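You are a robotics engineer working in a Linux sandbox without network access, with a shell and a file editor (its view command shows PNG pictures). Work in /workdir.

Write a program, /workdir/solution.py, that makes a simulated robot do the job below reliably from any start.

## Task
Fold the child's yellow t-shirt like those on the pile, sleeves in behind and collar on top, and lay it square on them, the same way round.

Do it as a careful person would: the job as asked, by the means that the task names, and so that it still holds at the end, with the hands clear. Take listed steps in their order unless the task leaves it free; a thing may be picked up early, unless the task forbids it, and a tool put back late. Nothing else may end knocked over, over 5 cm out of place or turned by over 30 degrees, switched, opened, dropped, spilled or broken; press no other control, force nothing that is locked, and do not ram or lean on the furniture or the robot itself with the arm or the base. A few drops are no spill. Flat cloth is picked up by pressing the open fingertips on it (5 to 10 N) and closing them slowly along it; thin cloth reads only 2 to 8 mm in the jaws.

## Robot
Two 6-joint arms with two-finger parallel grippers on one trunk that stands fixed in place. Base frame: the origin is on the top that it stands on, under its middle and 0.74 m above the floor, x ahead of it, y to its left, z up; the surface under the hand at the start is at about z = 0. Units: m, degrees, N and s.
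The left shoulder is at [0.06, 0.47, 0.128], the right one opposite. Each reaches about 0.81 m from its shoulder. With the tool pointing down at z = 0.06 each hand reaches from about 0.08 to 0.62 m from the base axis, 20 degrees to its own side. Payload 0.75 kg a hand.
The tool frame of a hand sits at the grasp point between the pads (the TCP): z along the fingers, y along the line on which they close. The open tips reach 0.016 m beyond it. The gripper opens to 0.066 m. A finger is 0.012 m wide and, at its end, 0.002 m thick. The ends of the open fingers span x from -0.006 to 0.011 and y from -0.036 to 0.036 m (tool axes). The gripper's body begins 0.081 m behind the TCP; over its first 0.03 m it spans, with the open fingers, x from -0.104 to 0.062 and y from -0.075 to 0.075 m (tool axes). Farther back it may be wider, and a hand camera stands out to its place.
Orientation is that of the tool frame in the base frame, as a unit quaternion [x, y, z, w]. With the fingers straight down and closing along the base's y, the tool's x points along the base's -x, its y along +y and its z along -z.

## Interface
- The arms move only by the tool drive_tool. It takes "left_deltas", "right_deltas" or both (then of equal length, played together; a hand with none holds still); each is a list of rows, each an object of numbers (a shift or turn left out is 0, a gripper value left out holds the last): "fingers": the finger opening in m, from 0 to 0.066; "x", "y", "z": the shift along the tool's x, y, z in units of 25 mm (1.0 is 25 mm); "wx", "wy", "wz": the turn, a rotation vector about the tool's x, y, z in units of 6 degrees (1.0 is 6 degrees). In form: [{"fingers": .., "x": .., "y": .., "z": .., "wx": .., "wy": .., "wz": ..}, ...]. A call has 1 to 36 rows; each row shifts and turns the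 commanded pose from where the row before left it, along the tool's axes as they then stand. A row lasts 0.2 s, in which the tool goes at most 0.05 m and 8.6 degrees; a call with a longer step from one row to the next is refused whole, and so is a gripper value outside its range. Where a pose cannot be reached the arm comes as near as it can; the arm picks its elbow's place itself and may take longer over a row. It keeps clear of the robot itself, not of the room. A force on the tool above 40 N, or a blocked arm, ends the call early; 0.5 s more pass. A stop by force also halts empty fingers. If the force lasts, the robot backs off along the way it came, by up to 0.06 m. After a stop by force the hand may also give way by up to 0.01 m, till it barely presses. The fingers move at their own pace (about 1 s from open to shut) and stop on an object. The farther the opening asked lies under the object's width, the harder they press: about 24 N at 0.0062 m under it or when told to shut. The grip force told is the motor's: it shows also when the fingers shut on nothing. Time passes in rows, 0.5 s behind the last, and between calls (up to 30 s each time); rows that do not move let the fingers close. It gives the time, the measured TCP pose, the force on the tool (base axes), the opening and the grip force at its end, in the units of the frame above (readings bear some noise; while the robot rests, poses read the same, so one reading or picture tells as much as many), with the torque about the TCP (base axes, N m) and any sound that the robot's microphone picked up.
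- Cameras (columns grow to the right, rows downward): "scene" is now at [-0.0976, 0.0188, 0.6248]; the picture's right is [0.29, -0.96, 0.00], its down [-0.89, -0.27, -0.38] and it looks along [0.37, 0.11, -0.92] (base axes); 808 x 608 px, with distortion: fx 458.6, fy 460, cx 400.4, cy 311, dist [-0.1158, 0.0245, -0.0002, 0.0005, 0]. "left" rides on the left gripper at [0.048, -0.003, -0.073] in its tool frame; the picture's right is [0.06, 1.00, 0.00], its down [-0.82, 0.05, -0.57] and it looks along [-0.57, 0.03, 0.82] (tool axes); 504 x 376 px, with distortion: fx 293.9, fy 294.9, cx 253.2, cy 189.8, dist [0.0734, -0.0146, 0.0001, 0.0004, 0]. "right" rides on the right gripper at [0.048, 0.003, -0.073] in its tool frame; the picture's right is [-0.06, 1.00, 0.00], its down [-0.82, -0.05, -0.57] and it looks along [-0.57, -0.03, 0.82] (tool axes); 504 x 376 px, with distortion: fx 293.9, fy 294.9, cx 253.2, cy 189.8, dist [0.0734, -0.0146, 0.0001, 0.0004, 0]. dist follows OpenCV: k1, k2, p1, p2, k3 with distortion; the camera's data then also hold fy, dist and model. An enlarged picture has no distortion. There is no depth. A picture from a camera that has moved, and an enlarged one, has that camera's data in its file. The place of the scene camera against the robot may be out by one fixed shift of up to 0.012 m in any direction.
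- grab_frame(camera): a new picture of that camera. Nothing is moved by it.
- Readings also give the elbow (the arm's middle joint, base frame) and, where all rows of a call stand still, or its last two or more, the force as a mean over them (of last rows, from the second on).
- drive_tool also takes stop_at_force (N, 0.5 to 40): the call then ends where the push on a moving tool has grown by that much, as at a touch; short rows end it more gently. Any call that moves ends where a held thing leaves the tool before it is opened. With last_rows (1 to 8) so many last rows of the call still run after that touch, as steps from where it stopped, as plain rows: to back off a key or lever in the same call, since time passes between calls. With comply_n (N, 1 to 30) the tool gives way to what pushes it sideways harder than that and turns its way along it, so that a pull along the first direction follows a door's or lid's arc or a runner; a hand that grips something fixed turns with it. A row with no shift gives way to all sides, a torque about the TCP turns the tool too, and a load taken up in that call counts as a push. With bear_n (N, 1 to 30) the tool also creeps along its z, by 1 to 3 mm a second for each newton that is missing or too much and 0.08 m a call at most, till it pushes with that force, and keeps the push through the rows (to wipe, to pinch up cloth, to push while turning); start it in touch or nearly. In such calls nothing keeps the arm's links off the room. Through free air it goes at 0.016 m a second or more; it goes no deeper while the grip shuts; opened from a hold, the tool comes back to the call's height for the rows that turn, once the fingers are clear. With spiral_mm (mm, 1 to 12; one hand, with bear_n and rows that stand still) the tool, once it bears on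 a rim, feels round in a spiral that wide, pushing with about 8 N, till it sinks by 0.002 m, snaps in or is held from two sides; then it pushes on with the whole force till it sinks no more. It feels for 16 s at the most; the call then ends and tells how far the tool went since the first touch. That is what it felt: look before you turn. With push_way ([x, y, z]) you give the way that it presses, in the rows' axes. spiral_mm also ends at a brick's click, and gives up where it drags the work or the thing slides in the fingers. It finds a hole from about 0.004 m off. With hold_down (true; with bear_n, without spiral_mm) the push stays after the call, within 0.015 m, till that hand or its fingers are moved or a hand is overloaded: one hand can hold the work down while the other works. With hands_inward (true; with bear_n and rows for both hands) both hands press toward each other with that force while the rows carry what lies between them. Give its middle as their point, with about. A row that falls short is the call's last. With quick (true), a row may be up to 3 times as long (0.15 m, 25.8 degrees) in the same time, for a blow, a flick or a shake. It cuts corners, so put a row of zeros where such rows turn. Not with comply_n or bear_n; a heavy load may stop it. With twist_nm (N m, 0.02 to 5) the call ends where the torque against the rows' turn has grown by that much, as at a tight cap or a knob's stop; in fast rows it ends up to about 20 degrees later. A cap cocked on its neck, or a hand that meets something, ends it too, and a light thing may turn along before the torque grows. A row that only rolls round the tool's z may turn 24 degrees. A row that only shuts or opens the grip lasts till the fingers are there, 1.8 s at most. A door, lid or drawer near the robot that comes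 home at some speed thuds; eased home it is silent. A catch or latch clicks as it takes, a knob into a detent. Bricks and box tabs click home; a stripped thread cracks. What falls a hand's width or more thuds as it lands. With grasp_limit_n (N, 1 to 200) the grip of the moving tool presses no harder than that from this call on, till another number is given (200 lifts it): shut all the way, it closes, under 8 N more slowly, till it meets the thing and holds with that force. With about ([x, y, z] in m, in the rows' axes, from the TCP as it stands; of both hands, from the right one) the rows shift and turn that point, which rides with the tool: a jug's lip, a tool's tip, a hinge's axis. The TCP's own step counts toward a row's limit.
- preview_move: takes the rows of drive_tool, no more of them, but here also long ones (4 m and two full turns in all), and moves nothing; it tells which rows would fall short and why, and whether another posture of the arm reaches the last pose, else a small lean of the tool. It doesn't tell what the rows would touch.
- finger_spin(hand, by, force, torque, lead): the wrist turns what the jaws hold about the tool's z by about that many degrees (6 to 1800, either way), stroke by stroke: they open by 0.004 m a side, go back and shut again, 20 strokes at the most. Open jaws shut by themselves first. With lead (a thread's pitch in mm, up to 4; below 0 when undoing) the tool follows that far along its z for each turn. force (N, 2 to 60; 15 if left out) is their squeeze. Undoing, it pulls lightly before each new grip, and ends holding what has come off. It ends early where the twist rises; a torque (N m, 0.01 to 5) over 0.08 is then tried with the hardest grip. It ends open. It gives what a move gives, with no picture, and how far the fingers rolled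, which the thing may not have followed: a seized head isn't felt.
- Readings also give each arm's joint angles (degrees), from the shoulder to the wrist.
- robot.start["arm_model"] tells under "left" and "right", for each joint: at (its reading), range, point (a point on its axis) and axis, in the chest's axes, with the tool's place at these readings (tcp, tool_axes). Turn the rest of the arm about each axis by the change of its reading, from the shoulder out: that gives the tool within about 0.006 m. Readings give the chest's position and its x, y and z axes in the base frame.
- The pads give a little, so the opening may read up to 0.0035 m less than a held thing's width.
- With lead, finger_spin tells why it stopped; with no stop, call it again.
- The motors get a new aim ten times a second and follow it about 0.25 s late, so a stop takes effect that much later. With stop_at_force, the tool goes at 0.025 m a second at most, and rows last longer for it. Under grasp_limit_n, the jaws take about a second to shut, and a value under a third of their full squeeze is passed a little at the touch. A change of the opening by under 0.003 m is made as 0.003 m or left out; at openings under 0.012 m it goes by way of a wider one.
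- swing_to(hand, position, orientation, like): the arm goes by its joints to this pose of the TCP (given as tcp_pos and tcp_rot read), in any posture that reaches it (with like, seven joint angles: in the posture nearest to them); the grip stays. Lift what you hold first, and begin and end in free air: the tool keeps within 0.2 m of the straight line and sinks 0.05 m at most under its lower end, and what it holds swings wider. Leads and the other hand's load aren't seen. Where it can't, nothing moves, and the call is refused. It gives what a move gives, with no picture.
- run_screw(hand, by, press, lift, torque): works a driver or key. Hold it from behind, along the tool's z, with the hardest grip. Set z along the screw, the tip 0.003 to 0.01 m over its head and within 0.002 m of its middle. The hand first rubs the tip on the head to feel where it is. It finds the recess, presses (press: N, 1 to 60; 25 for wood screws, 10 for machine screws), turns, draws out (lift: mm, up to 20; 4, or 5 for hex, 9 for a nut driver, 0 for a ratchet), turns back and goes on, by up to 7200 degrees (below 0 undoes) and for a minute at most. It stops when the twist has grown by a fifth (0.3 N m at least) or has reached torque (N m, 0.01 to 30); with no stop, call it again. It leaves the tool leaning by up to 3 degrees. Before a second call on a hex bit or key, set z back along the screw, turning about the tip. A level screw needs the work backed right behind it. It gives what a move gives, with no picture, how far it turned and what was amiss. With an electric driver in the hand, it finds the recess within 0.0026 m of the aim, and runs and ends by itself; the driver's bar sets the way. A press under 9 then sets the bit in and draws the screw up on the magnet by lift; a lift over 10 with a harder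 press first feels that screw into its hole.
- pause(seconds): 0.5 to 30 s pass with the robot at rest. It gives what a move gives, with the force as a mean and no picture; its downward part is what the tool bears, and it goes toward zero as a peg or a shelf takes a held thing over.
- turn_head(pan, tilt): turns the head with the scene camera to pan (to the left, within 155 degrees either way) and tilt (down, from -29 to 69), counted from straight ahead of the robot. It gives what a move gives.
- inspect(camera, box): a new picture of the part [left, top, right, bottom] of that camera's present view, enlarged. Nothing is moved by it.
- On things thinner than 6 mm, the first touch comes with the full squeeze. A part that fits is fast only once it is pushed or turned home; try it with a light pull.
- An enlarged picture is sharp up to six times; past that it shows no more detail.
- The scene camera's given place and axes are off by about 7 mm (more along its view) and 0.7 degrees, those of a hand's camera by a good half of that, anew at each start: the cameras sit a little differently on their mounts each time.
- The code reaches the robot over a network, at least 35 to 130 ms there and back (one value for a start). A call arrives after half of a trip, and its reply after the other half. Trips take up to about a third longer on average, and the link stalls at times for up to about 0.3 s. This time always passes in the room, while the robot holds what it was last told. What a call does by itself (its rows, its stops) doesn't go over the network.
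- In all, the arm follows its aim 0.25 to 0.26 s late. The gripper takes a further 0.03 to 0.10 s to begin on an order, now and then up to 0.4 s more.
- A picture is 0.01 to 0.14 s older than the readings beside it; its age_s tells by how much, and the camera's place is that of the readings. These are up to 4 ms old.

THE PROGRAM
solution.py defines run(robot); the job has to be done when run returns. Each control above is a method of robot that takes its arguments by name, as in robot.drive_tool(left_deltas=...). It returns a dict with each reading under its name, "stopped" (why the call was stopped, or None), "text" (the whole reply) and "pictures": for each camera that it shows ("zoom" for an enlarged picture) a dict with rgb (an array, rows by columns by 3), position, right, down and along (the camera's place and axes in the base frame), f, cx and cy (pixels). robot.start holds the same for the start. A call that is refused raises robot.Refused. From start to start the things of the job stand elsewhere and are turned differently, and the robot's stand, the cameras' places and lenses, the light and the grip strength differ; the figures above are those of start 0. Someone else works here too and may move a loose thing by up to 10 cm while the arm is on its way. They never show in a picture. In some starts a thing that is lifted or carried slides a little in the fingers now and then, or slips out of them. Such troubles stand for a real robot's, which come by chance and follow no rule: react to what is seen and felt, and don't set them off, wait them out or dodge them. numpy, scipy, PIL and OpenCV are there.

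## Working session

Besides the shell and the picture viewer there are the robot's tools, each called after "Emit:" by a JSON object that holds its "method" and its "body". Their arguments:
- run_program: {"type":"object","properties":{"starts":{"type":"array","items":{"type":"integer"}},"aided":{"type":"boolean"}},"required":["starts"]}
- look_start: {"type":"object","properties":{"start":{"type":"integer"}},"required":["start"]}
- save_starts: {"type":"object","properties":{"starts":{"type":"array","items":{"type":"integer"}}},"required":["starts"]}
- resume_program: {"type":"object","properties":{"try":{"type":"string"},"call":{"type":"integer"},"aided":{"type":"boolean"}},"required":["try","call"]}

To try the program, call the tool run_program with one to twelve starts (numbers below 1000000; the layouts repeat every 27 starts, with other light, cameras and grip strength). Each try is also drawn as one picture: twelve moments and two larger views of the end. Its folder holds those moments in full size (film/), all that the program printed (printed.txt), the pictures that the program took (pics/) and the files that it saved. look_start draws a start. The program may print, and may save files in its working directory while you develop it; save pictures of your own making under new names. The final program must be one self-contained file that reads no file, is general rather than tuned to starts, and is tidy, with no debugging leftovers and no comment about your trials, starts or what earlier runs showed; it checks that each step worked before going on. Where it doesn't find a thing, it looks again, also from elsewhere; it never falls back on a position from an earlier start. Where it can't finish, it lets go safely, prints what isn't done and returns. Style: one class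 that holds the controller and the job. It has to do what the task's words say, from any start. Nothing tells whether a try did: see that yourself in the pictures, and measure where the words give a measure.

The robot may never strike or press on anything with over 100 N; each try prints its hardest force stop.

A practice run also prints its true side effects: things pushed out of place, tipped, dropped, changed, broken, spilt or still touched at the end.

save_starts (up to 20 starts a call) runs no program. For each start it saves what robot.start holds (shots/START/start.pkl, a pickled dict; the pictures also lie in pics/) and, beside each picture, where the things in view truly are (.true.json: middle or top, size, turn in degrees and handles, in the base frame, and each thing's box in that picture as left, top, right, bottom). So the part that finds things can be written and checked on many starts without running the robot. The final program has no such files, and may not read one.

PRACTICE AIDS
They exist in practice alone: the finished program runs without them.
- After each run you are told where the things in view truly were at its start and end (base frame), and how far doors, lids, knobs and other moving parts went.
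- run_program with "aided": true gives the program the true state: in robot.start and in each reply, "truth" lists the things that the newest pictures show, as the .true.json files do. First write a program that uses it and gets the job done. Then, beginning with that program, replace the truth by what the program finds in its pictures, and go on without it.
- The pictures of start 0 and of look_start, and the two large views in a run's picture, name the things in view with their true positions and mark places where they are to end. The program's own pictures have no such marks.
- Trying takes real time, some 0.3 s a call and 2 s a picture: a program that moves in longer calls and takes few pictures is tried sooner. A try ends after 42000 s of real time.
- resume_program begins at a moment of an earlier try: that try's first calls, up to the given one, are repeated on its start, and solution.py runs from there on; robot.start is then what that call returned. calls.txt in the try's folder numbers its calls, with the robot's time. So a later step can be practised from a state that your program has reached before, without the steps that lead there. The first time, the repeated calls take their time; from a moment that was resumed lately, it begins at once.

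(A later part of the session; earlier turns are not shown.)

View /workdir/m.png

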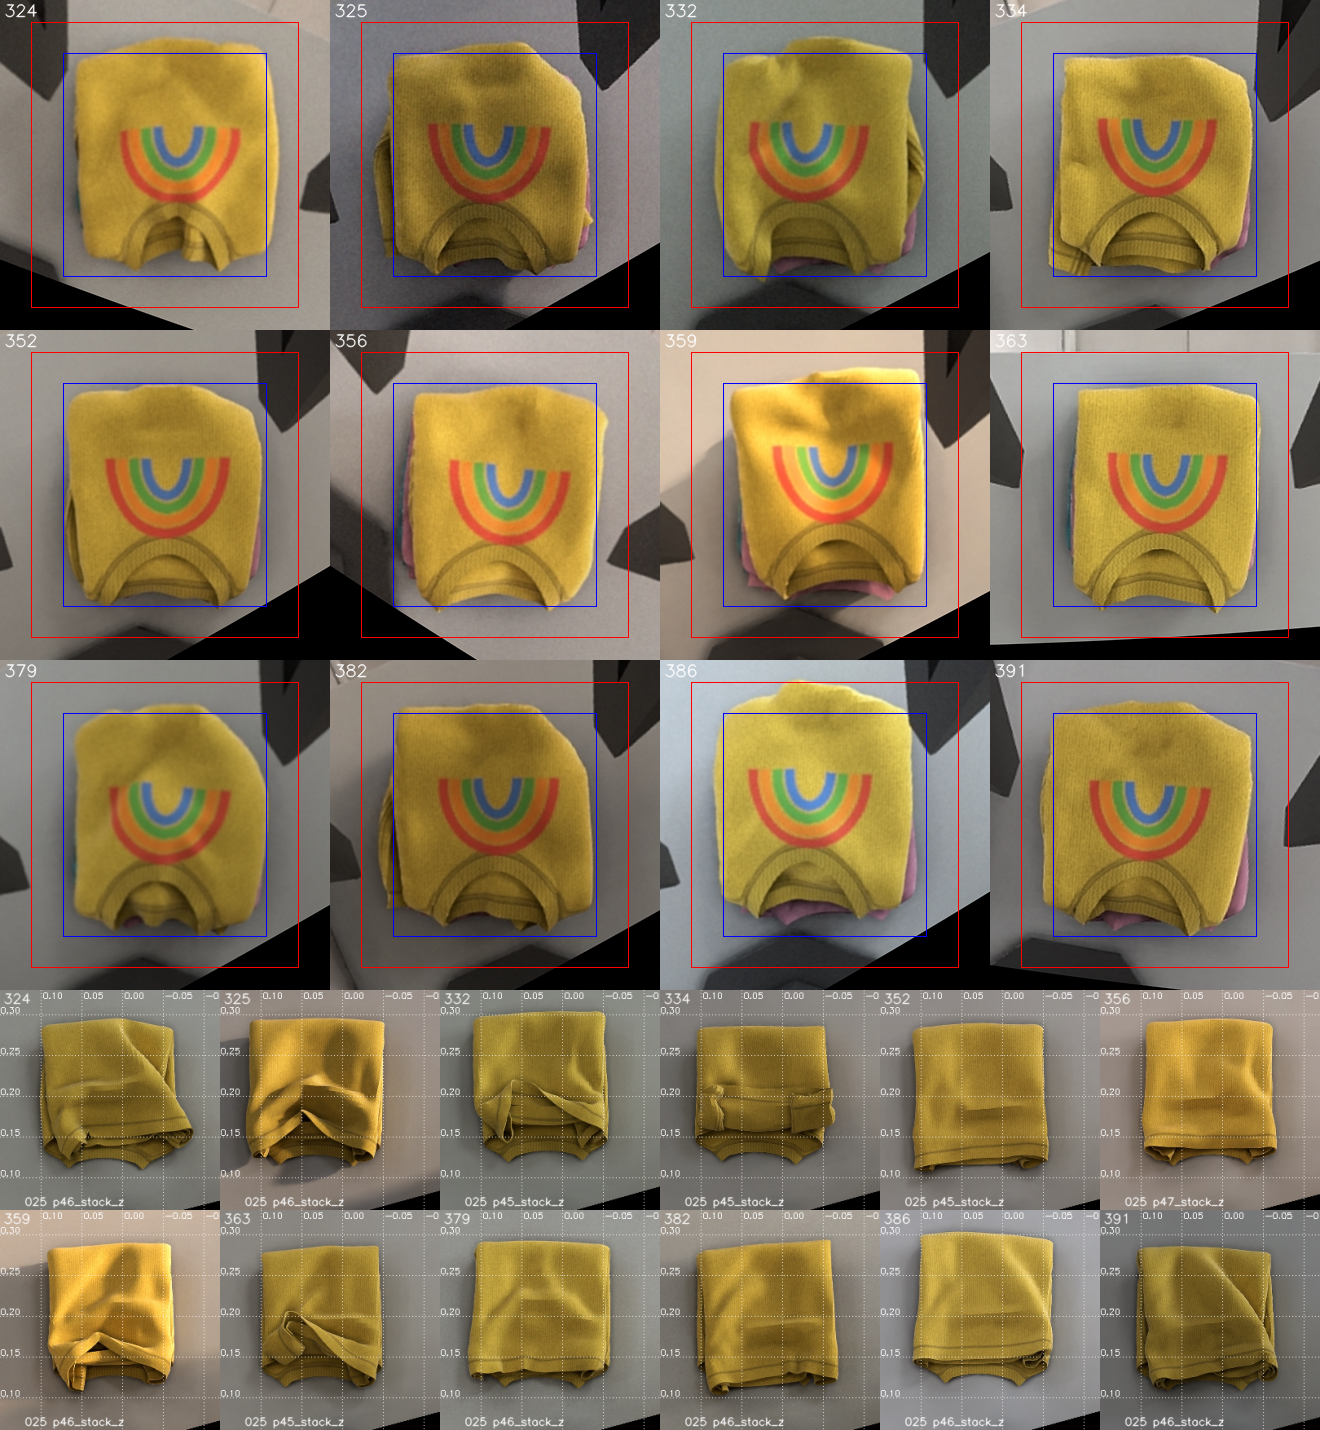

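```bash
cd /workdir; wc -l dev/core.py; cat dev/core.py | sed -n 1,330p
```

```text
856 dev/core.py
"""Folds the yellow t-shirt like those on the pile and lays it square on top of them.

The shirt lies face down. Its sides are folded in and its hem is brought over to the shoulders. The packet is
then lifted by its fold, turned round as it hangs, and laid out chest up on the pile.
"""
from contextlib import suppress

import cv2
import numpy as np
from scipy.ndimage import binary_fill_holes, map_coordinates
from scipy.optimize import least_squares
from scipy.spatial.transform import Rotation

HANDS = ("left", "right")
SIDES = {"left": 1, "right": -1}
UP = np.array([0.0, 0.0, 1.0])
LEVEL = np.array([1.0, 1.0, 0.0])
TIP = np.array([0.0, 0.0, 0.016])       # fingertips in the tool frame
OPEN = 0.066
HEAD_POSES = ((15, 56), (0, 60), (30, 52), (-20, 56), (15, 45))     # pan and tilt to look from
GRID = np.stack(np.meshgrid(np.arange(0.0, 0.6, 0.001), np.arange(-0.45, 0.65, 0.001), 0.0,
                            indexing="ij"), -1)[:, :, 0]            # the table in millimetre cells

FLAT_Z, STRIP_Z, PACKET_Z = 0.002, 0.008, 0.015     # height of the shirt's outline: open, sides in, halved
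RIM = 0.7                               # height of the pile's outline, as a part of its whole height
ROUNDING = 0.007                        # the pile is this much larger than its outline seems
SLEEVE_SLACK = 0.078                    # a sleeve is carried this much short of its mirror image, then drawn on
CREASE_ALLOWANCE = 0.003                # added on each side, as the packet narrows when it is carried
FLARE = 0.015                           # slope by which a side's crease may run outward toward the hem
HEM_INSET, SIDE_INSET = 0.013, 0.016    # where the hem's corners are pinched
FOLD_ALLOWANCE = 0.016                  # the chest half gets this much more than half of the length
SCOOP_TILT, SCOOP_OPENING = 25, 0.063   # the fingers as they take the packet by its fold
DRAG = 0.028                            # the collar lands this far short of its place, so that drawing smooths it
LAYING_SKEW = 2.0                       # degrees to the left by which the shirt tends to come down turned
BASE_RADIUS = 0.112                     # the room that the left arm's base takes up
EDGE_TOLERANCE, JUT_TOLERANCE, TWIST_TOLERANCE = 0.025, 0.015, 12


def heading(degrees):
    return np.array([np.cos(np.radians(degrees)), np.sin(np.radians(degrees)), 0.0])


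def bearing(vector):
    return np.degrees(np.arctan2(vector[1], vector[0]))


def turn(rotvec):
    return cv2.Rodrigues(np.asarray(rotvec, float))[0]


def rotvec(matrix):
    return Rotation.from_matrix(matrix).as_rotvec()


def fingers_down(yaw, tilt=0.0, toward=0.0):
    """Tool axes: the hand camera faces the heading yaw, the fingers lean by tilt to the heading toward."""
    return turn(np.radians(tilt) * heading(toward - 90)) @ turn(np.radians(yaw) * UP) @ np.diag([-1.0, 1.0, -1.0])


def grown(mask, cells):
    return cv2.distanceTransform((~mask).astype(np.uint8), cv2.DIST_L2, 5) <= cells


def shrunk(mask, cells):
    return ~grown(~mask, cells)


def patches(mask):
    """The connected parts of a mask, largest first."""
    _, labels, stats, _ = cv2.connectedComponentsWithStats(mask.astype(np.uint8))
    return [labels == label + 1 for label in np.argsort(-stats[1:, cv2.CC_STAT_AREA])[:6]] or [mask]


def require(condition, trouble):
    if not condition:
        raise RuntimeError(trouble)


class ShirtFolder:
    """Poses are the true ones of the point between the fingertips, as (position, axes).

    Directions called "along" run from the collar down the shirt, "across" to the left of that.
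    """

    def __init__(self, robot):
        self.robot = robot
        self.troubles = (RuntimeError, ValueError, robot.Refused)
        self.state = robot.start
        self.model = robot.start["arm_model"]
        self.chest = np.array(robot.start["chest position"], float)
        self.joint_error = {hand: np.zeros(7) for hand in HANDS}
        self.mount_error = {camera: np.zeros(6) for camera in HANDS + ("scene",)}
        self.lag_sums = {hand: np.tile([[0.1, 0.0, 0.0], [0.0, 0.02, 0.0]], (7, 1, 1)) for hand in HANDS}
        self.command, self.goal, self.trim, self.posture, self.drift = {}, {}, {}, {}, {}
        self.trail = {}                 # for each hand that holds cloth, the poses by which to put it back
        self.overview = self.shirt = self.pile = self.laid = None
        for hand in HANDS:
            self.restart(hand)

    # ---------------------------------------------------------------- kinematics

    def joints(self, hand):
        return np.radians(self.state[hand + "_joint angles"])

    def chain(self, hand, joints):
        """The tool's pose, and a point and the axis of each joint, at these joint angles."""
        model = self.model[hand]
        axes, shift = np.eye(3), self.chest
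        hinges = []
        angles = joints - np.radians(model["at"])
        for angle, point, axis in zip(angles, np.array(model["point"]), np.array(model["axis"])):
            hinges.append((axes @ point + shift, axes @ axis))
            step = turn(angle * axis)
            shift, axes = shift + axes @ (point - step @ point), axes @ step
        return axes @ model["tcp"] + shift, axes @ np.transpose(model["tool_axes"]), np.array(hinges)

    @staticmethod
    def displacement(hinges, angles):
        """The rigid motion that the hand makes when the joints turn on by these angles."""
        axes, shift = np.eye(3), np.zeros(3)
        for (point, axis), angle in zip(hinges, angles):
            step = turn(angle * axis)
            shift, axes = shift + axes @ (point - step @ point), axes @ step
        return shift, axes

    def solve(self, hand, position, axes, joints):
        """Joint angles near the given ones for a pose of the tool."""
        for _ in range(6):
            at, turned, hinges = self.chain(hand, joints)
            miss = np.r_[position - at, 0.2 * rotvec(axes @ turned.T)]
            slope = np.c_[np.cross(hinges[:, 1], at - hinges[:, 0]), 0.2 * hinges[:, 1]]
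            joints = joints + slope @ np.linalg.solve(slope.T @ slope + 1e-4 * np.eye(6), miss)
        return joints

    def reading(self, hand):
        """The tool's pose as the motors tell it."""
        return np.array(self.state[hand + "_tcp_pos"]), Rotation.from_quat(self.state[hand + "_tcp_rot"]).as_matrix()

    def pose(self, hand):
        """The fingertips' pose with the arm's errors taken out."""
        position, axes = self.reading(hand)
        shift, turned = self.displacement(self.chain(hand, self.joints(hand))[2], self.joint_error[hand])
        return turned @ (position + axes @ TIP) + shift, turned @ axes

    def resync(self, hand):
        """Makes the hand's goal the pose that it has."""
        self.goal[hand], self.posture[hand] = self.pose(hand), self.joints(hand) + self.joint_error[hand]
        self.trim[hand], self.drift[hand] = np.zeros(3), np.zeros(7)

    def restart(self, hand):
        """Goes on from where the hand is, as the robot's own rows do after a stop."""
        self.command[hand] = self.reading(hand)
        self.resync(hand)

    def loads(self, hand):
        """What makes each joint rest off its aim: the way it last turned (friction) and the hand's lever (weight)."""
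        position, _, hinges = self.chain(hand, self.posture[hand])
        lever = np.cross(hinges[:, 1], (hinges[5, 0] + position) / 2 - hinges[:, 0])[:, 2]
        return np.c_[self.drift[hand], lever]

    def learn_lag(self, hand):
        """Adds how far the joints now rest from their aim to the least-squares sums that predict it."""
        joints, loads = self.joints(hand), self.loads(hand)
        position, axes, _ = self.chain(hand, joints)
        (at, turned), (aim, aim_axes) = self.reading(hand), self.command[hand]
        lag = joints - self.solve(hand, position + aim - at, aim_axes @ turned.T @ axes, joints)
        self.lag_sums[hand] += loads[:, :, None] * np.c_[loads, lag][:, None, :]

    def aim(self, hand, position, axes):
        """The pose to command next, so that the fingertips truly come to this one."""
        position = position + self.trim[hand] - axes @ TIP
        before, self.posture[hand] = self.posture[hand], self.solve(hand, position, axes, self.posture[hand])
        self.drift[hand] = np.clip(self.drift[hand] + (self.posture[hand] - before) / np.radians(0.5), -1, 1)
        sums = self.lag_sums[hand]
        lag = (np.linalg.solve(sums[..., :2], sums[..., 2:])[..., 0] * self.loads(hand)).sum(1)
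        shift, turned = self.displacement(self.chain(hand, self.posture[hand])[2], -self.joint_error[hand] - lag)
        return turned @ position + shift, turned @ axes

    # ---------------------------------------------------------------- motion

    def rows(self, waypoints):
        """Rows that take each hand on to its (position, axes, opening)."""
        steps = {}
        for hand, (position, axes, _) in waypoints.items():
            (start, turned), self.command[hand] = self.command[hand], self.aim(hand, position, axes)
            steps[hand] = turned.T @ (self.command[hand][0] - start), rotvec(turned.T @ self.command[hand][1])
            self.goal[hand] = position, axes
        count = 1 + int(max(max(np.linalg.norm(shift) / 0.049, np.degrees(np.linalg.norm(swing)) / 8.4)
                            for shift, swing in steps.values()))
        rows = [{} for _ in range(count)]
        for hand, (shift, swing) in steps.items():
            for index, row in enumerate(rows):
                step = np.r_[turn(-swing * index / count) @ shift / 0.025, np.degrees(swing) / 6] / count
                row[hand] = dict(zip(("x", "y", "z", "wx", "wy", "wz"), step.round(5).tolist()))
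                if waypoints[hand][2] is not None:
                    row[hand]["fingers"] = round(float(waypoints[hand][2]), 5)
        return rows

    def follow(self, paths):
        """Plays equally long lists of (position, axes, opening), one for each hand; None keeps the opening."""
        waypoints = [dict(zip(paths, points)) for points in zip(*paths.values())]
        while waypoints:
            part = waypoints[:20]
            rows = [row for points in part for row in self.rows(points)]
            if not all(self.drive({hand: [row[hand] for row in rows[first:first + 36]] for hand in paths})
                       for first in range(0, len(rows), 36)):
                misses = [max(np.linalg.norm(self.goal[hand][0] - points[hand][0]) for hand in paths)
                          for points in part]
                require(min(misses) < 0.03, "the place is out of the arm's reach")
                part = part[:np.argmin(misses) + 1]
            for hand in set(paths) & set(self.trail):
                self.trail[hand] += [points[hand][:2] for points in part]
            require(all(map(self.holds, self.trail)), "the cloth slipped out of the fingers")
            waypoints = waypoints[len(part):]

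    def drive(self, rows):
        """Sends rows to the arms; tells whether all of them could be reached."""
        self.state = self.robot.drive_tool(**{hand + "_deltas": deltas for hand, deltas in rows.items()})
        short = self.state["stopped"] or "out of reach" in self.state["text"]
        if short:
            for hand in rows:
                self.restart(hand)
        require(not self.state["stopped"], f"the arm was stopped ({self.state['stopped']})")
        return not short

    def move(self, goals, step=0.035):
        """Takes each hand straight to its (position, axes, opening); None keeps the axes or the opening."""
        spans = {}
        for hand, (position, axes, _) in goals.items():
            start, turned = self.goal[hand]
            spans[hand] = position - start, np.zeros(3) if axes is None else rotvec(axes @ turned.T)
        count = 1 + int(max(max(np.linalg.norm(shift) / step, np.degrees(np.linalg.norm(swing)) / 6.5)
                            for shift, swing in spans.values()))
        self.follow({hand: [(self.goal[hand][0] + shift * part, turn(swing * part) @ self.goal[hand][1], goals[hand][2])
                            for part in np.arange(1, count + 1) / count]
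                     for hand, (shift, swing) in spans.items()})
        for hand, (position, _, _) in goals.items():
            if position[2] > 0.035 and hand not in self.trail:
                self.learn_lag(hand)

    def shift(self, hands, by, step=0.02):
        self.move({hand: (self.goal[hand][0] + by, None, None) for hand in hands}, step)

    def settle(self, hands):
        """Takes out what is left between the goal and the hand."""
        for _ in range(2):
            misses = {hand: self.goal[hand][0] - self.pose(hand)[0] for hand in hands}
            misses = {hand: miss for hand, miss in misses.items() if np.linalg.norm(miss) > 0.0025}
            if not misses:
                return
            for hand, miss in misses.items():
                self.trim[hand] = np.clip(self.trim[hand] + 0.7 * miss, -0.015, 0.015)
            self.follow({hand: [(*self.goal[hand], None)] for hand in misses})

    def park(self, hands=HANDS):
        """Takes the hands up and aside, out of the scene camera's view of the work."""
        goals = {}
        for hand in hands:
            self.trim[hand] = np.zeros(3)
            goals[hand] = np.array([0.33, SIDES[hand] * 0.30, 0.24]), fingers_down(-35 * SIDES[hand]), OPEN
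        self.move(goals, 0.04)

    # ---------------------------------------------------------------- gripping

    def holds(self, hand):
        return self.state[hand + "_opening"] > 0.0007

    def press(self, hands, force):
        """Lowers the fingertips till they bear with about this force, beyond the 3 N that friction shows."""
        for _ in range(5):
            missing = {hand: force + 3 - self.state[hand + "_ft_force"][2] for hand in hands}
            deeper = {hand: [(self.goal[hand][0] - UP * min(0.0013 * miss, 0.006), self.goal[hand][1], None)]
                      for hand, miss in missing.items() if miss > 1.2}
            if not deeper:
                return
            self.follow(deeper)

    def touch_down(self, grips, opening, force, mask, height):
        """Sets the open fingers of each hand down at its (position, axes), if the shirt still lies as in the mask."""
        rest = {hand: position + UP * abs(axes[2, 1]) * opening / 2 for hand, (position, axes) in grips.items()}
        self.move({hand: (rest[hand] + 0.09 * UP, grips[hand][1], opening) for hand in grips}, 0.04)
        self.shift(grips, -0.05 * UP)
        self.settle(grips)
        strayed = self.cloth(self.picture("scene"), height) & ~grown(mask, 7)
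        require(strayed.sum() < 400, "the shirt was moved")
        self.follow({hand: [(rest[hand] + over * UP, grips[hand][1], None) for over in (0.028, 0.016, 0.006, -0.004)]
                     for hand in grips})
        self.press(grips, force)

    def shut(self, hands):
        self.drive({hand: [{"fingers": 0.0}] for hand in hands})
        require(all(map(self.holds, hands)), "the fingers got no hold of the cloth")
        for hand in hands:
            self.trail[hand], self.trim[hand] = [self.pose(hand)], np.zeros(3)

    def release(self, hands, opening):
        for hand in hands:
            self.trail.pop(hand, None)
        self.drive({hand: [{"fingers": opening}] for hand in hands})

    def withdraw(self, hand):
        """Lifts an empty hand and parks it, going by its joints where the straight way is barred."""
        try:
            self.shift([hand], np.clip(0.24 - self.goal[hand][0][2], 0, 0.09) * UP)
            self.park([hand])
        except self.troubles:
            start = self.robot.start
            self.state = self.robot.swing_to(hand=hand, position=start[hand + "_tcp_pos"],
                                             orientation=start[hand + "_tcp_rot"], like=start[hand + "_joint angles"])
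            self.restart(hand)
            self.park([hand])

    def back_out(self):
        """Lays held cloth back where it was taken up, lets go, and takes the hands clear."""
        trails, self.trail = self.trail, {}
        if any(map(self.holds, trails)):
            with suppress(*self.troubles):
                self.follow({hand: [(*pose, None) for pose in trail[::-1]] for hand, trail in trails.items()})
        with suppress(*self.troubles):
            self.release(HANDS, 0.03)
        for hand in HANDS:
            self.withdraw(hand)

    @staticmethod
    def arch(start, end, height, rows, bulge=0.0):
        """Points of an arched path, with the part of the way that each has come."""
        parts = np.linspace(0, 1, rows + 1)[1:]
        parts = (parts + (1 - np.cos(np.pi * parts)) / 2) / 2
        lift = UP * (height - (start[2] + end[2]) / 2) + bulge
        return [(start + (end - start) * part + lift * np.sin(np.pi * part), part) for part in parts]
```

```bash
cd /workdir; ls runs | tail -14; cat runs/025_386/printed.txt | cut -c1-260 | tail -70
```

```text
024_start305
024_start310
025_start324
025_start325
025_start332
025_start334
025_start352
025_start356
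025_start359
025_start363
025_start379
025_start382
025_start386
025_start391cat: runs/025_386/printed.txt: No such file or directory
```

```bash
cd /workdir; sed -n 330,620p dev/core.py
```

```text
        return [(start + (end - start) * part + lift * np.sin(np.pi * part), part) for part in parts]

    # ---------------------------------------------------------------- cameras

    def picture(self, camera, box=None):
        """A picture with the camera's place as the robot gives it."""
        reply = self.robot.inspect(camera=camera, box=box) if box else self.robot.grab_frame(camera=camera)
        shot = next(iter(reply["pictures"].values()))
        lens = np.array([[shot["f"], 0, shot["cx"]], [0, shot.get("fy", shot["f"]), shot["cy"]], [0, 0, 1]])
        axes = Rotation.from_matrix(np.transpose([shot["right"], shot["down"], shot["along"]])).as_matrix()
        hinges = self.chain(camera, self.joints(camera))[2] if camera in HANDS else None
        return dict(camera=camera, rgb=shot["rgb"], lens=lens, dist=np.array(shot.get("dist", np.zeros(5)), float),
                    given=(np.array(shot["position"]), axes), hinges=hinges)

    def place(self, view):
        """The true position and axes of the camera that took the picture."""
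        position, axes = view["given"]
        error = self.mount_error[view["camera"]]
        position, axes = position + axes @ error[3:], axes @ turn(error[:3])
        if view["hinges"] is None:
            return position, axes
        shift, turned = self.displacement(view["hinges"], self.joint_error[view["camera"]])
        return turned @ position + shift, turned @ axes

    def project(self, view, points):
        position, axes = self.place(view)
        local = (points - position) @ axes
        flat = local[..., :2] / np.maximum(local[..., 2:], 1e-6)
        square = np.minimum((flat ** 2).sum(-1, keepdims=True), 2.0)
        flat = flat * (1 + view["dist"][0] * square + view["dist"][1] * square ** 2)
        return flat * np.diag(view["lens"])[:2] + view["lens"][:2, 2]

    def meet(self, view, rays, height):
        """Where rays of the camera meet a level plane."""
        position, axes = self.place(view)
        rays = rays @ axes.T
        return position + rays * ((height - position[2]) / rays[:, 2:])

    def from_above(self, view, image, height):
        """The image laid out on the millimetre grid of a level plane."""
        pixels = self.project(view, GRID + height * UP).astype(np.float32)
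        return cv2.remap(image, pixels[..., 0], pixels[..., 1], cv2.INTER_LINEAR)

    def footprint(self, view, mask, *heights):
        """The grid cells that a thing covers, given its mask in a picture and the heights of its rim."""
        cells = np.all([self.from_above(view, mask.astype(np.uint8) * 255, height) > 127 for height in heights], 0)
        return grown(shrunk(cells, 1.5), 1.5)

    def close_up(self, points, margin=0.04):
        """An enlarged scene picture of the surroundings of these points."""
        corners = np.array(np.meshgrid(*zip(points.min(0) - margin * LEVEL, points.max(0) + margin))).reshape(3, -1).T
        pixels, size = self.project(self.overview, corners), self.overview["rgb"].shape[1::-1]
        box = np.r_[pixels.min(0).clip(0, size), pixels.max(0).clip(0, size)]
        return self.picture("scene", box.astype(int).tolist())

    def in_view(self, points):
        """Whether the points keep clear of the overview's border."""
        pixels = self.project(self.overview, points)
        return (pixels > 4).all() and (pixels < np.subtract(self.overview["rgb"].shape[1::-1], 5)).all()

    def search(self, find):
        """Runs find on a new overview of the scene, turning the head elsewhere for as long as it fails."""
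        for pan, tilt in HEAD_POSES[1:] + HEAD_POSES[:1]:
            self.overview = self.picture("scene")
            try:
                return find()
            except self.troubles as trouble:
                missing = trouble
            self.state = self.robot.turn_head(pan=pan, tilt=tilt)
        raise missing

    # ---------------------------------------------------------------- seeing the shirt

    @staticmethod
    def yellow(rgb):
        hue, saturation, value = cv2.split(cv2.cvtColor(cv2.GaussianBlur(rgb, (0, 0), 0.7), cv2.COLOR_RGB2HSV))
        return (hue > 14) & (hue < 36) & (saturation > 120) & (value > 40)

    def cloth(self, view, *heights):
        """The grid cells that the yellow shirt covers, with its print."""
        mask = patches(self.footprint(view, self.yellow(view["rgb"]), *heights))[0]
        return binary_fill_holes(shrunk(grown(mask, 10), 10) | mask)

    def find_shirt(self, height):
        """Finds the shirt in the overview, then takes its outline from an enlarged picture."""
        points = GRID[self.cloth(self.overview, height)] + height * UP
        require(len(points) > 8000 and self.in_view(points), "the yellow shirt is not in sight")
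        return self.cloth(self.close_up(points), height)

    def look(self, height):
        return self.search(lambda: self.find_shirt(height))

    @staticmethod
    def edge(points, along, side, first, last):
        """A point on the left (side 1) or right edge between two parts of the length, and the edge's direction."""
        across = np.cross(UP, along)
        u, v = points @ along, side * points @ across
        stations = u.min() + np.ptp(u) * np.linspace(first, last, 9)
        reach = side * np.array([v[np.abs(u - station) < 0.003].max() for station in stations])
        slope = np.polyfit(stations, reach, 1)[0]
        return stations.mean() * along + reach.mean() * across, heading(bearing(along + slope * across))

    def rectangle(self, mask, along):
        """The rectangle that a folded shirt fills, and how far cloth juts out of it."""
        left, right = (self.edge(GRID[mask], along, side, 0.2, 0.85)[0] for side in SIDES.values())
        across, middle = np.cross(UP, along), (left + right) / 2
        u, v = (GRID[mask] - middle) @ along, (GRID[mask] - middle) @ across
        near, far, width = u.min(), u[np.abs(v) < 0.015].max(initial=0), (left - right) @ across
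        return dict(along=along, across=across, length=far - near, width=width, mask=mask,
                    collar=middle + near * along, end=middle + far * along, centre=middle + (near + far) / 2 * along,
                    jut=max(np.abs(v).max() - width / 2, u.max() - far))

    def centre_line(self, mask, along, *spans):
        """Points midway between the shirt's sides, one for each span of its length."""
        return [sum(self.edge(GRID[mask], along, side, *span)[0] for side in SIDES.values()) / 2 for span in spans]

    def measure_folded(self, mask):
        """The rectangle of the shirt with its sides folded in, running midway between these."""
        along = self.shirt["along"]
        for _ in range(3):
            along = heading(bearing(sum(self.edge(GRID[mask], along, side, 0.2, 0.85)[1] for side in SIDES.values())))
        return self.rectangle(mask, along)

    @staticmethod
    def measure_open_shirt(mask):
        """How the spread shirt lies: it runs along its line of symmetry, away from the sleeves."""
        points = GRID[mask]
        centre, sample, filled = points.mean(0), points[::37], mask.astype(np.float32)

        def symmetry(angle):
            across = heading(angle + 90)
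            mirrored = sample - 2 * np.outer((sample - centre) @ across, across)
            return map_coordinates(filled, ((mirrored - GRID[0, 0]) * 1000).T[:2], order=1).mean()

        angle = max(np.arange(0, 180, 3.0), key=symmetry)
        angle = max(angle + np.arange(-3, 3, 0.2), key=symmetry)
        require(len(points) > 30000 and symmetry(angle) > 0.9, "the shirt is not seen lying spread out")
        along, across = heading(angle), heading(angle + 90)
        sleeve = points[np.argmax(np.abs((points - centre) @ across))]
        return dict(along=along * np.sign((centre - sleeve) @ along), floor=0.0, chest_up=False)

    # ---------------------------------------------------------------- seeing the pile

    def tints(self, view):
        """The picture's colours relative to the bare table's, scaled to full brightness."""
        rgb = cv2.GaussianBlur(view["rgb"], (0, 0), 1.0).astype(np.float32) + 4
        table = self.from_above(view, rgb, 0.0)[::4, ::4][GRID[::4, ::4, 0] < 0.4]
        table = table[table.min(1) > 0.6 * table.max(1) + 10]
        require(len(table) > 0, "the table is not in sight")
        rgb = rgb / np.median(table / table.mean(1, keepdims=True), 0)
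        return rgb / rgb.max(2, keepdims=True)

    def coloured(self, view):
        """The mask of what is neither grey nor the yellow shirt with its print."""
        shirt = grown(binary_fill_holes(patches(self.yellow(view["rgb"]))[0]), 3)
        if shirt.mean() < 0.004:
            shirt[:] = False
        return (self.tints(view).min(2) < 0.79) & (view["rgb"].max(2) > 45) & ~shirt

    def find_pile(self, view, top):
        """The rectangle of the folded shirts; their collar end is the one with the dark seams."""
        cells = self.footprint(view, binary_fill_holes(self.coloured(view)), RIM * top)
        for mask in patches(grown(shrunk(cells, 5), 5)):
            _, sides, angle = cv2.minAreaRect(GRID[mask][:, :2].astype(np.float32))
            if 0.11 < min(sides) and max(sides) < 0.26 and mask.sum() * 1e-6 > 0.75 * sides[0] * sides[1]:
                inner, tints = shrunk(mask, 12), self.from_above(view, self.tints(view), RIM * top)
                tint = np.median(tints[inner], 0)
                plain = inner & ~grown(inner & (np.linalg.norm(tints - tint, axis=2) > 0.2), 5)
                light = cv2.GaussianBlur(self.from_above(view, view["rgb"].max(2), RIM * top), (0, 0), 1.5)
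                seams = cv2.morphologyEx(light, cv2.MORPH_BLACKHAT, np.ones((15, 15)))[plain].astype(float) ** 2
                way = GRID[plain].mean(0) - np.average(GRID[plain], 0, seams + 1e-3)
                along = max((heading(angle + 90 * quarter) for quarter in range(4)), key=way.dot)
                require(way @ along > 0.012, "it does not show which way round the pile lies")
                return dict(self.rectangle(mask, along), top=top, tint=tint)
        raise RuntimeError("the pile of folded shirts is not in sight")

    def sight_pile(self, top):
        """Finds the pile in the overview; gives it with an enlarged picture of it."""
        points = GRID[self.find_pile(self.overview, top)["mask"]]
        require(self.in_view(points), "the pile of folded shirts is not wholly in sight")
        view = self.close_up(points)
        return self.find_pile(view, top), view

    def pile_moved(self):
        """Whether the pile's colour shows beside the place where it was measured."""
        view, pile = self.picture("scene"), self.pile
        alike = np.linalg.norm(self.tints(view) - pile["tint"], axis=2) < 0.12
        seen = self.footprint(view, self.coloured(view) & alike, RIM * pile["top"])
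        return (shrunk(seen, 3) & grown(pile["mask"], 100) & ~grown(pile["mask"], 8)).sum() > 300

    def measure_pile(self):
        """Finds the pile, and its height as that at which the scene and the hand camera see the same pattern."""
        pile, scene = self.search(lambda: self.sight_pile(0.03))
        self.move({"left": (pile["centre"] + [0.0, -0.02, 0.18], fingers_down(0, 20, 180), OPEN)}, 0.04)
        views = scene, self.picture("left")
        self.park(["left"])
        points, tints = GRID[shrunk(pile["mask"], 25)][::5], [self.tints(view) for view in views]

        def likeness(height):
            seen = [np.array([map_coordinates(plane, self.project(view, points + height * UP).T[::-1], order=1)
                              for plane in tint.transpose(2, 0, 1)]) for view, tint in zip(views, tints)]
            return np.corrcoef([(colours - colours.mean(1, keepdims=True)).ravel() for colours in seen])[0, 1]

        top = max(np.arange(0.01, 0.12, 0.001), key=likeness)
        require(likeness(top) > 0.6, "the cameras disagree about the pile")
        return self.find_pile(scene, top)

    # ---------------------------------------------------------------- calibration

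    def outline(self, view):
        """Rays to the shirt's edge in a hand camera's picture, but for where fingers hide it."""
        mask = patches(self.yellow(view["rgb"]))[0]
        if mask.mean() < 0.02:
            return np.zeros((0, 3))
        value = view["rgb"].max(2)
        hidden = grown(value < 0.55 * np.median(value[mask]), 5)
        hidden[:4] = hidden[-4:] = hidden[:, :4] = hidden[:, -4:] = True
        contours = cv2.findContours(mask.astype(np.uint8), cv2.RETR_EXTERNAL, cv2.CHAIN_APPROX_NONE)[0]
        edge = max(contours, key=len)[::6]
        rays = np.c_[cv2.undistortPoints(edge.astype(float), view["lens"], view["dist"])[:, 0], np.ones(len(edge))]
        steep = rays @ view["given"][1][2] < -0.4 * np.linalg.norm(rays, axis=1)
        return rays[steep & ~hidden[edge[:, 0, 1], edge[:, 0, 0]]]

    def fit_errors(self, scene, views):
        """Fits joint and camera errors that make all pictures agree on the shirt's edge; gives the misfit left."""
        mask = shrunk(grown(patches(self.yellow(scene["rgb"]))[0], 2), 2).astype(np.uint8)
        distance = cv2.distanceTransform(1 - mask, cv2.DIST_L2, 5) - cv2.distanceTransform(mask, cv2.DIST_L2, 5)
        pixel_size = 1.15 * scene["given"][0][2] / scene["lens"][0, 0]
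        distance = cv2.GaussianBlur(distance, (0, 0), 1.5).astype(float) * pixel_size
        outlines = [self.outline(view) for view in views]
        # The expected size of each error: an arm's joints, then its camera's turn and shift; last the scene camera.
        arm = np.r_[np.radians([1.5, 1.0, 0.01, 1.0, 3.0, 1.5, 2.0]), np.radians([0.3] * 3), [0.003] * 3]
        spread = np.r_[arm, arm, np.radians([0.5] * 3), [0.008] * 3]

        def misfit(errors):
            parts = np.split(errors * spread, [7, 13, 20, 26])
            self.joint_error = dict(left=parts[0], right=parts[2])
            self.mount_error = dict(left=parts[1], right=parts[3], scene=parts[4])
            points = np.vstack([self.meet(view, rays, FLAT_Z) for view, rays in zip(views, outlines)])
            return map_coordinates(distance, self.project(scene, points).T[::-1], order=1, mode="nearest")

        def cost(errors, reach):
            miss = misfit(errors) / reach
            return np.r_[np.sign(miss) * np.sqrt(np.log1p(miss ** 2)) * reach / 0.006, errors]

        errors = np.zeros(len(spread))
        for reach in (0.02, 0.006, 0.002):
            errors = least_squares(cost, errors, args=(reach,), max_nfev=12).x
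        return np.median(np.abs(misfit(errors)))

    def calibrate(self):
        """Shows the shirt to both hand cameras from several postures, and fits the arms' errors to that."""
        # shift from the shirt's middle (ahead, to the hand's own side, up), yaw, tilt, toward
        postures = [((0.13, 0.11, 0.10), 0, 0, 0), ((-0.03, 0.13, 0.12), 60, 0, 0), ((-0.01, 0.14, 0.15), -90, 0, 0),
                    ((0.13, 0.12, 0.06), -90, 15, -90), ((0.05, 0.06, 0.07), -90, 30, 180),
                    ((-0.06, -0.10, 0.08), -90, 35, -90), ((-0.07, -0.16, 0.05), -90, 40, -90)]
        mask = self.cloth(self.overview, FLAT_Z)
        scene, views = self.close_up(GRID[mask]), []
        for hand, side in SIDES.items():
            for shift, yaw, tilt, toward in postures:
                position = GRID[mask].mean(0) + np.multiply(shift, [1, side, 1])
                self.move({hand: (position, fingers_down(side * yaw, tilt, side * toward), OPEN)}, 0.04)
                views.append(self.picture(hand))
            self.shift([hand], 0.1 * UP, 0.035)
            self.park([hand])
        require((self.cloth(self.picture("scene"), FLAT_Z) & ~grown(mask, 3)).sum() < 300, "the shirt was moved")
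        misfit = self.fit_errors(scene, views)
        for hand in HANDS:
            self.resync(hand)
        require(misfit < 0.002, "the cameras disagree about the shirt")

    def survey(self):
        """Brings shirt and pile into one view, calibrates the arms on the shirt, and measures both."""
        self.park()
        self.state = self.robot.turn_head(pan=HEAD_POSES[0][0], tilt=HEAD_POSES[0][1])
        self.search(lambda: (self.measure_open_shirt(self.find_shirt(FLAT_Z)), self.find_pile(self.overview, 0.03)))
        self.calibrate()
        self.shirt = self.measure_open_shirt(self.look(FLAT_Z))
        self.pile = self.measure_pile()

    # ---------------------------------------------------------------- folding the sides in

    def crease(self, mask, along, out):
        """How far along out a side's crease belongs, so that the collar lies in the middle of the pile's width."""
        points = GRID[mask]
        collar = points[points @ along < (points @ along).min() + 0.01] @ out
        require(np.ptp(collar) > 0.07, "the collar is not in sight")
        return (collar.min() + collar.max() + self.pile["width"]) / 2 + CREASE_ALLOWANCE

    def overhang(self, mask, along, out):
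        """How far the cloth reaches beyond where a side's crease belongs."""
```

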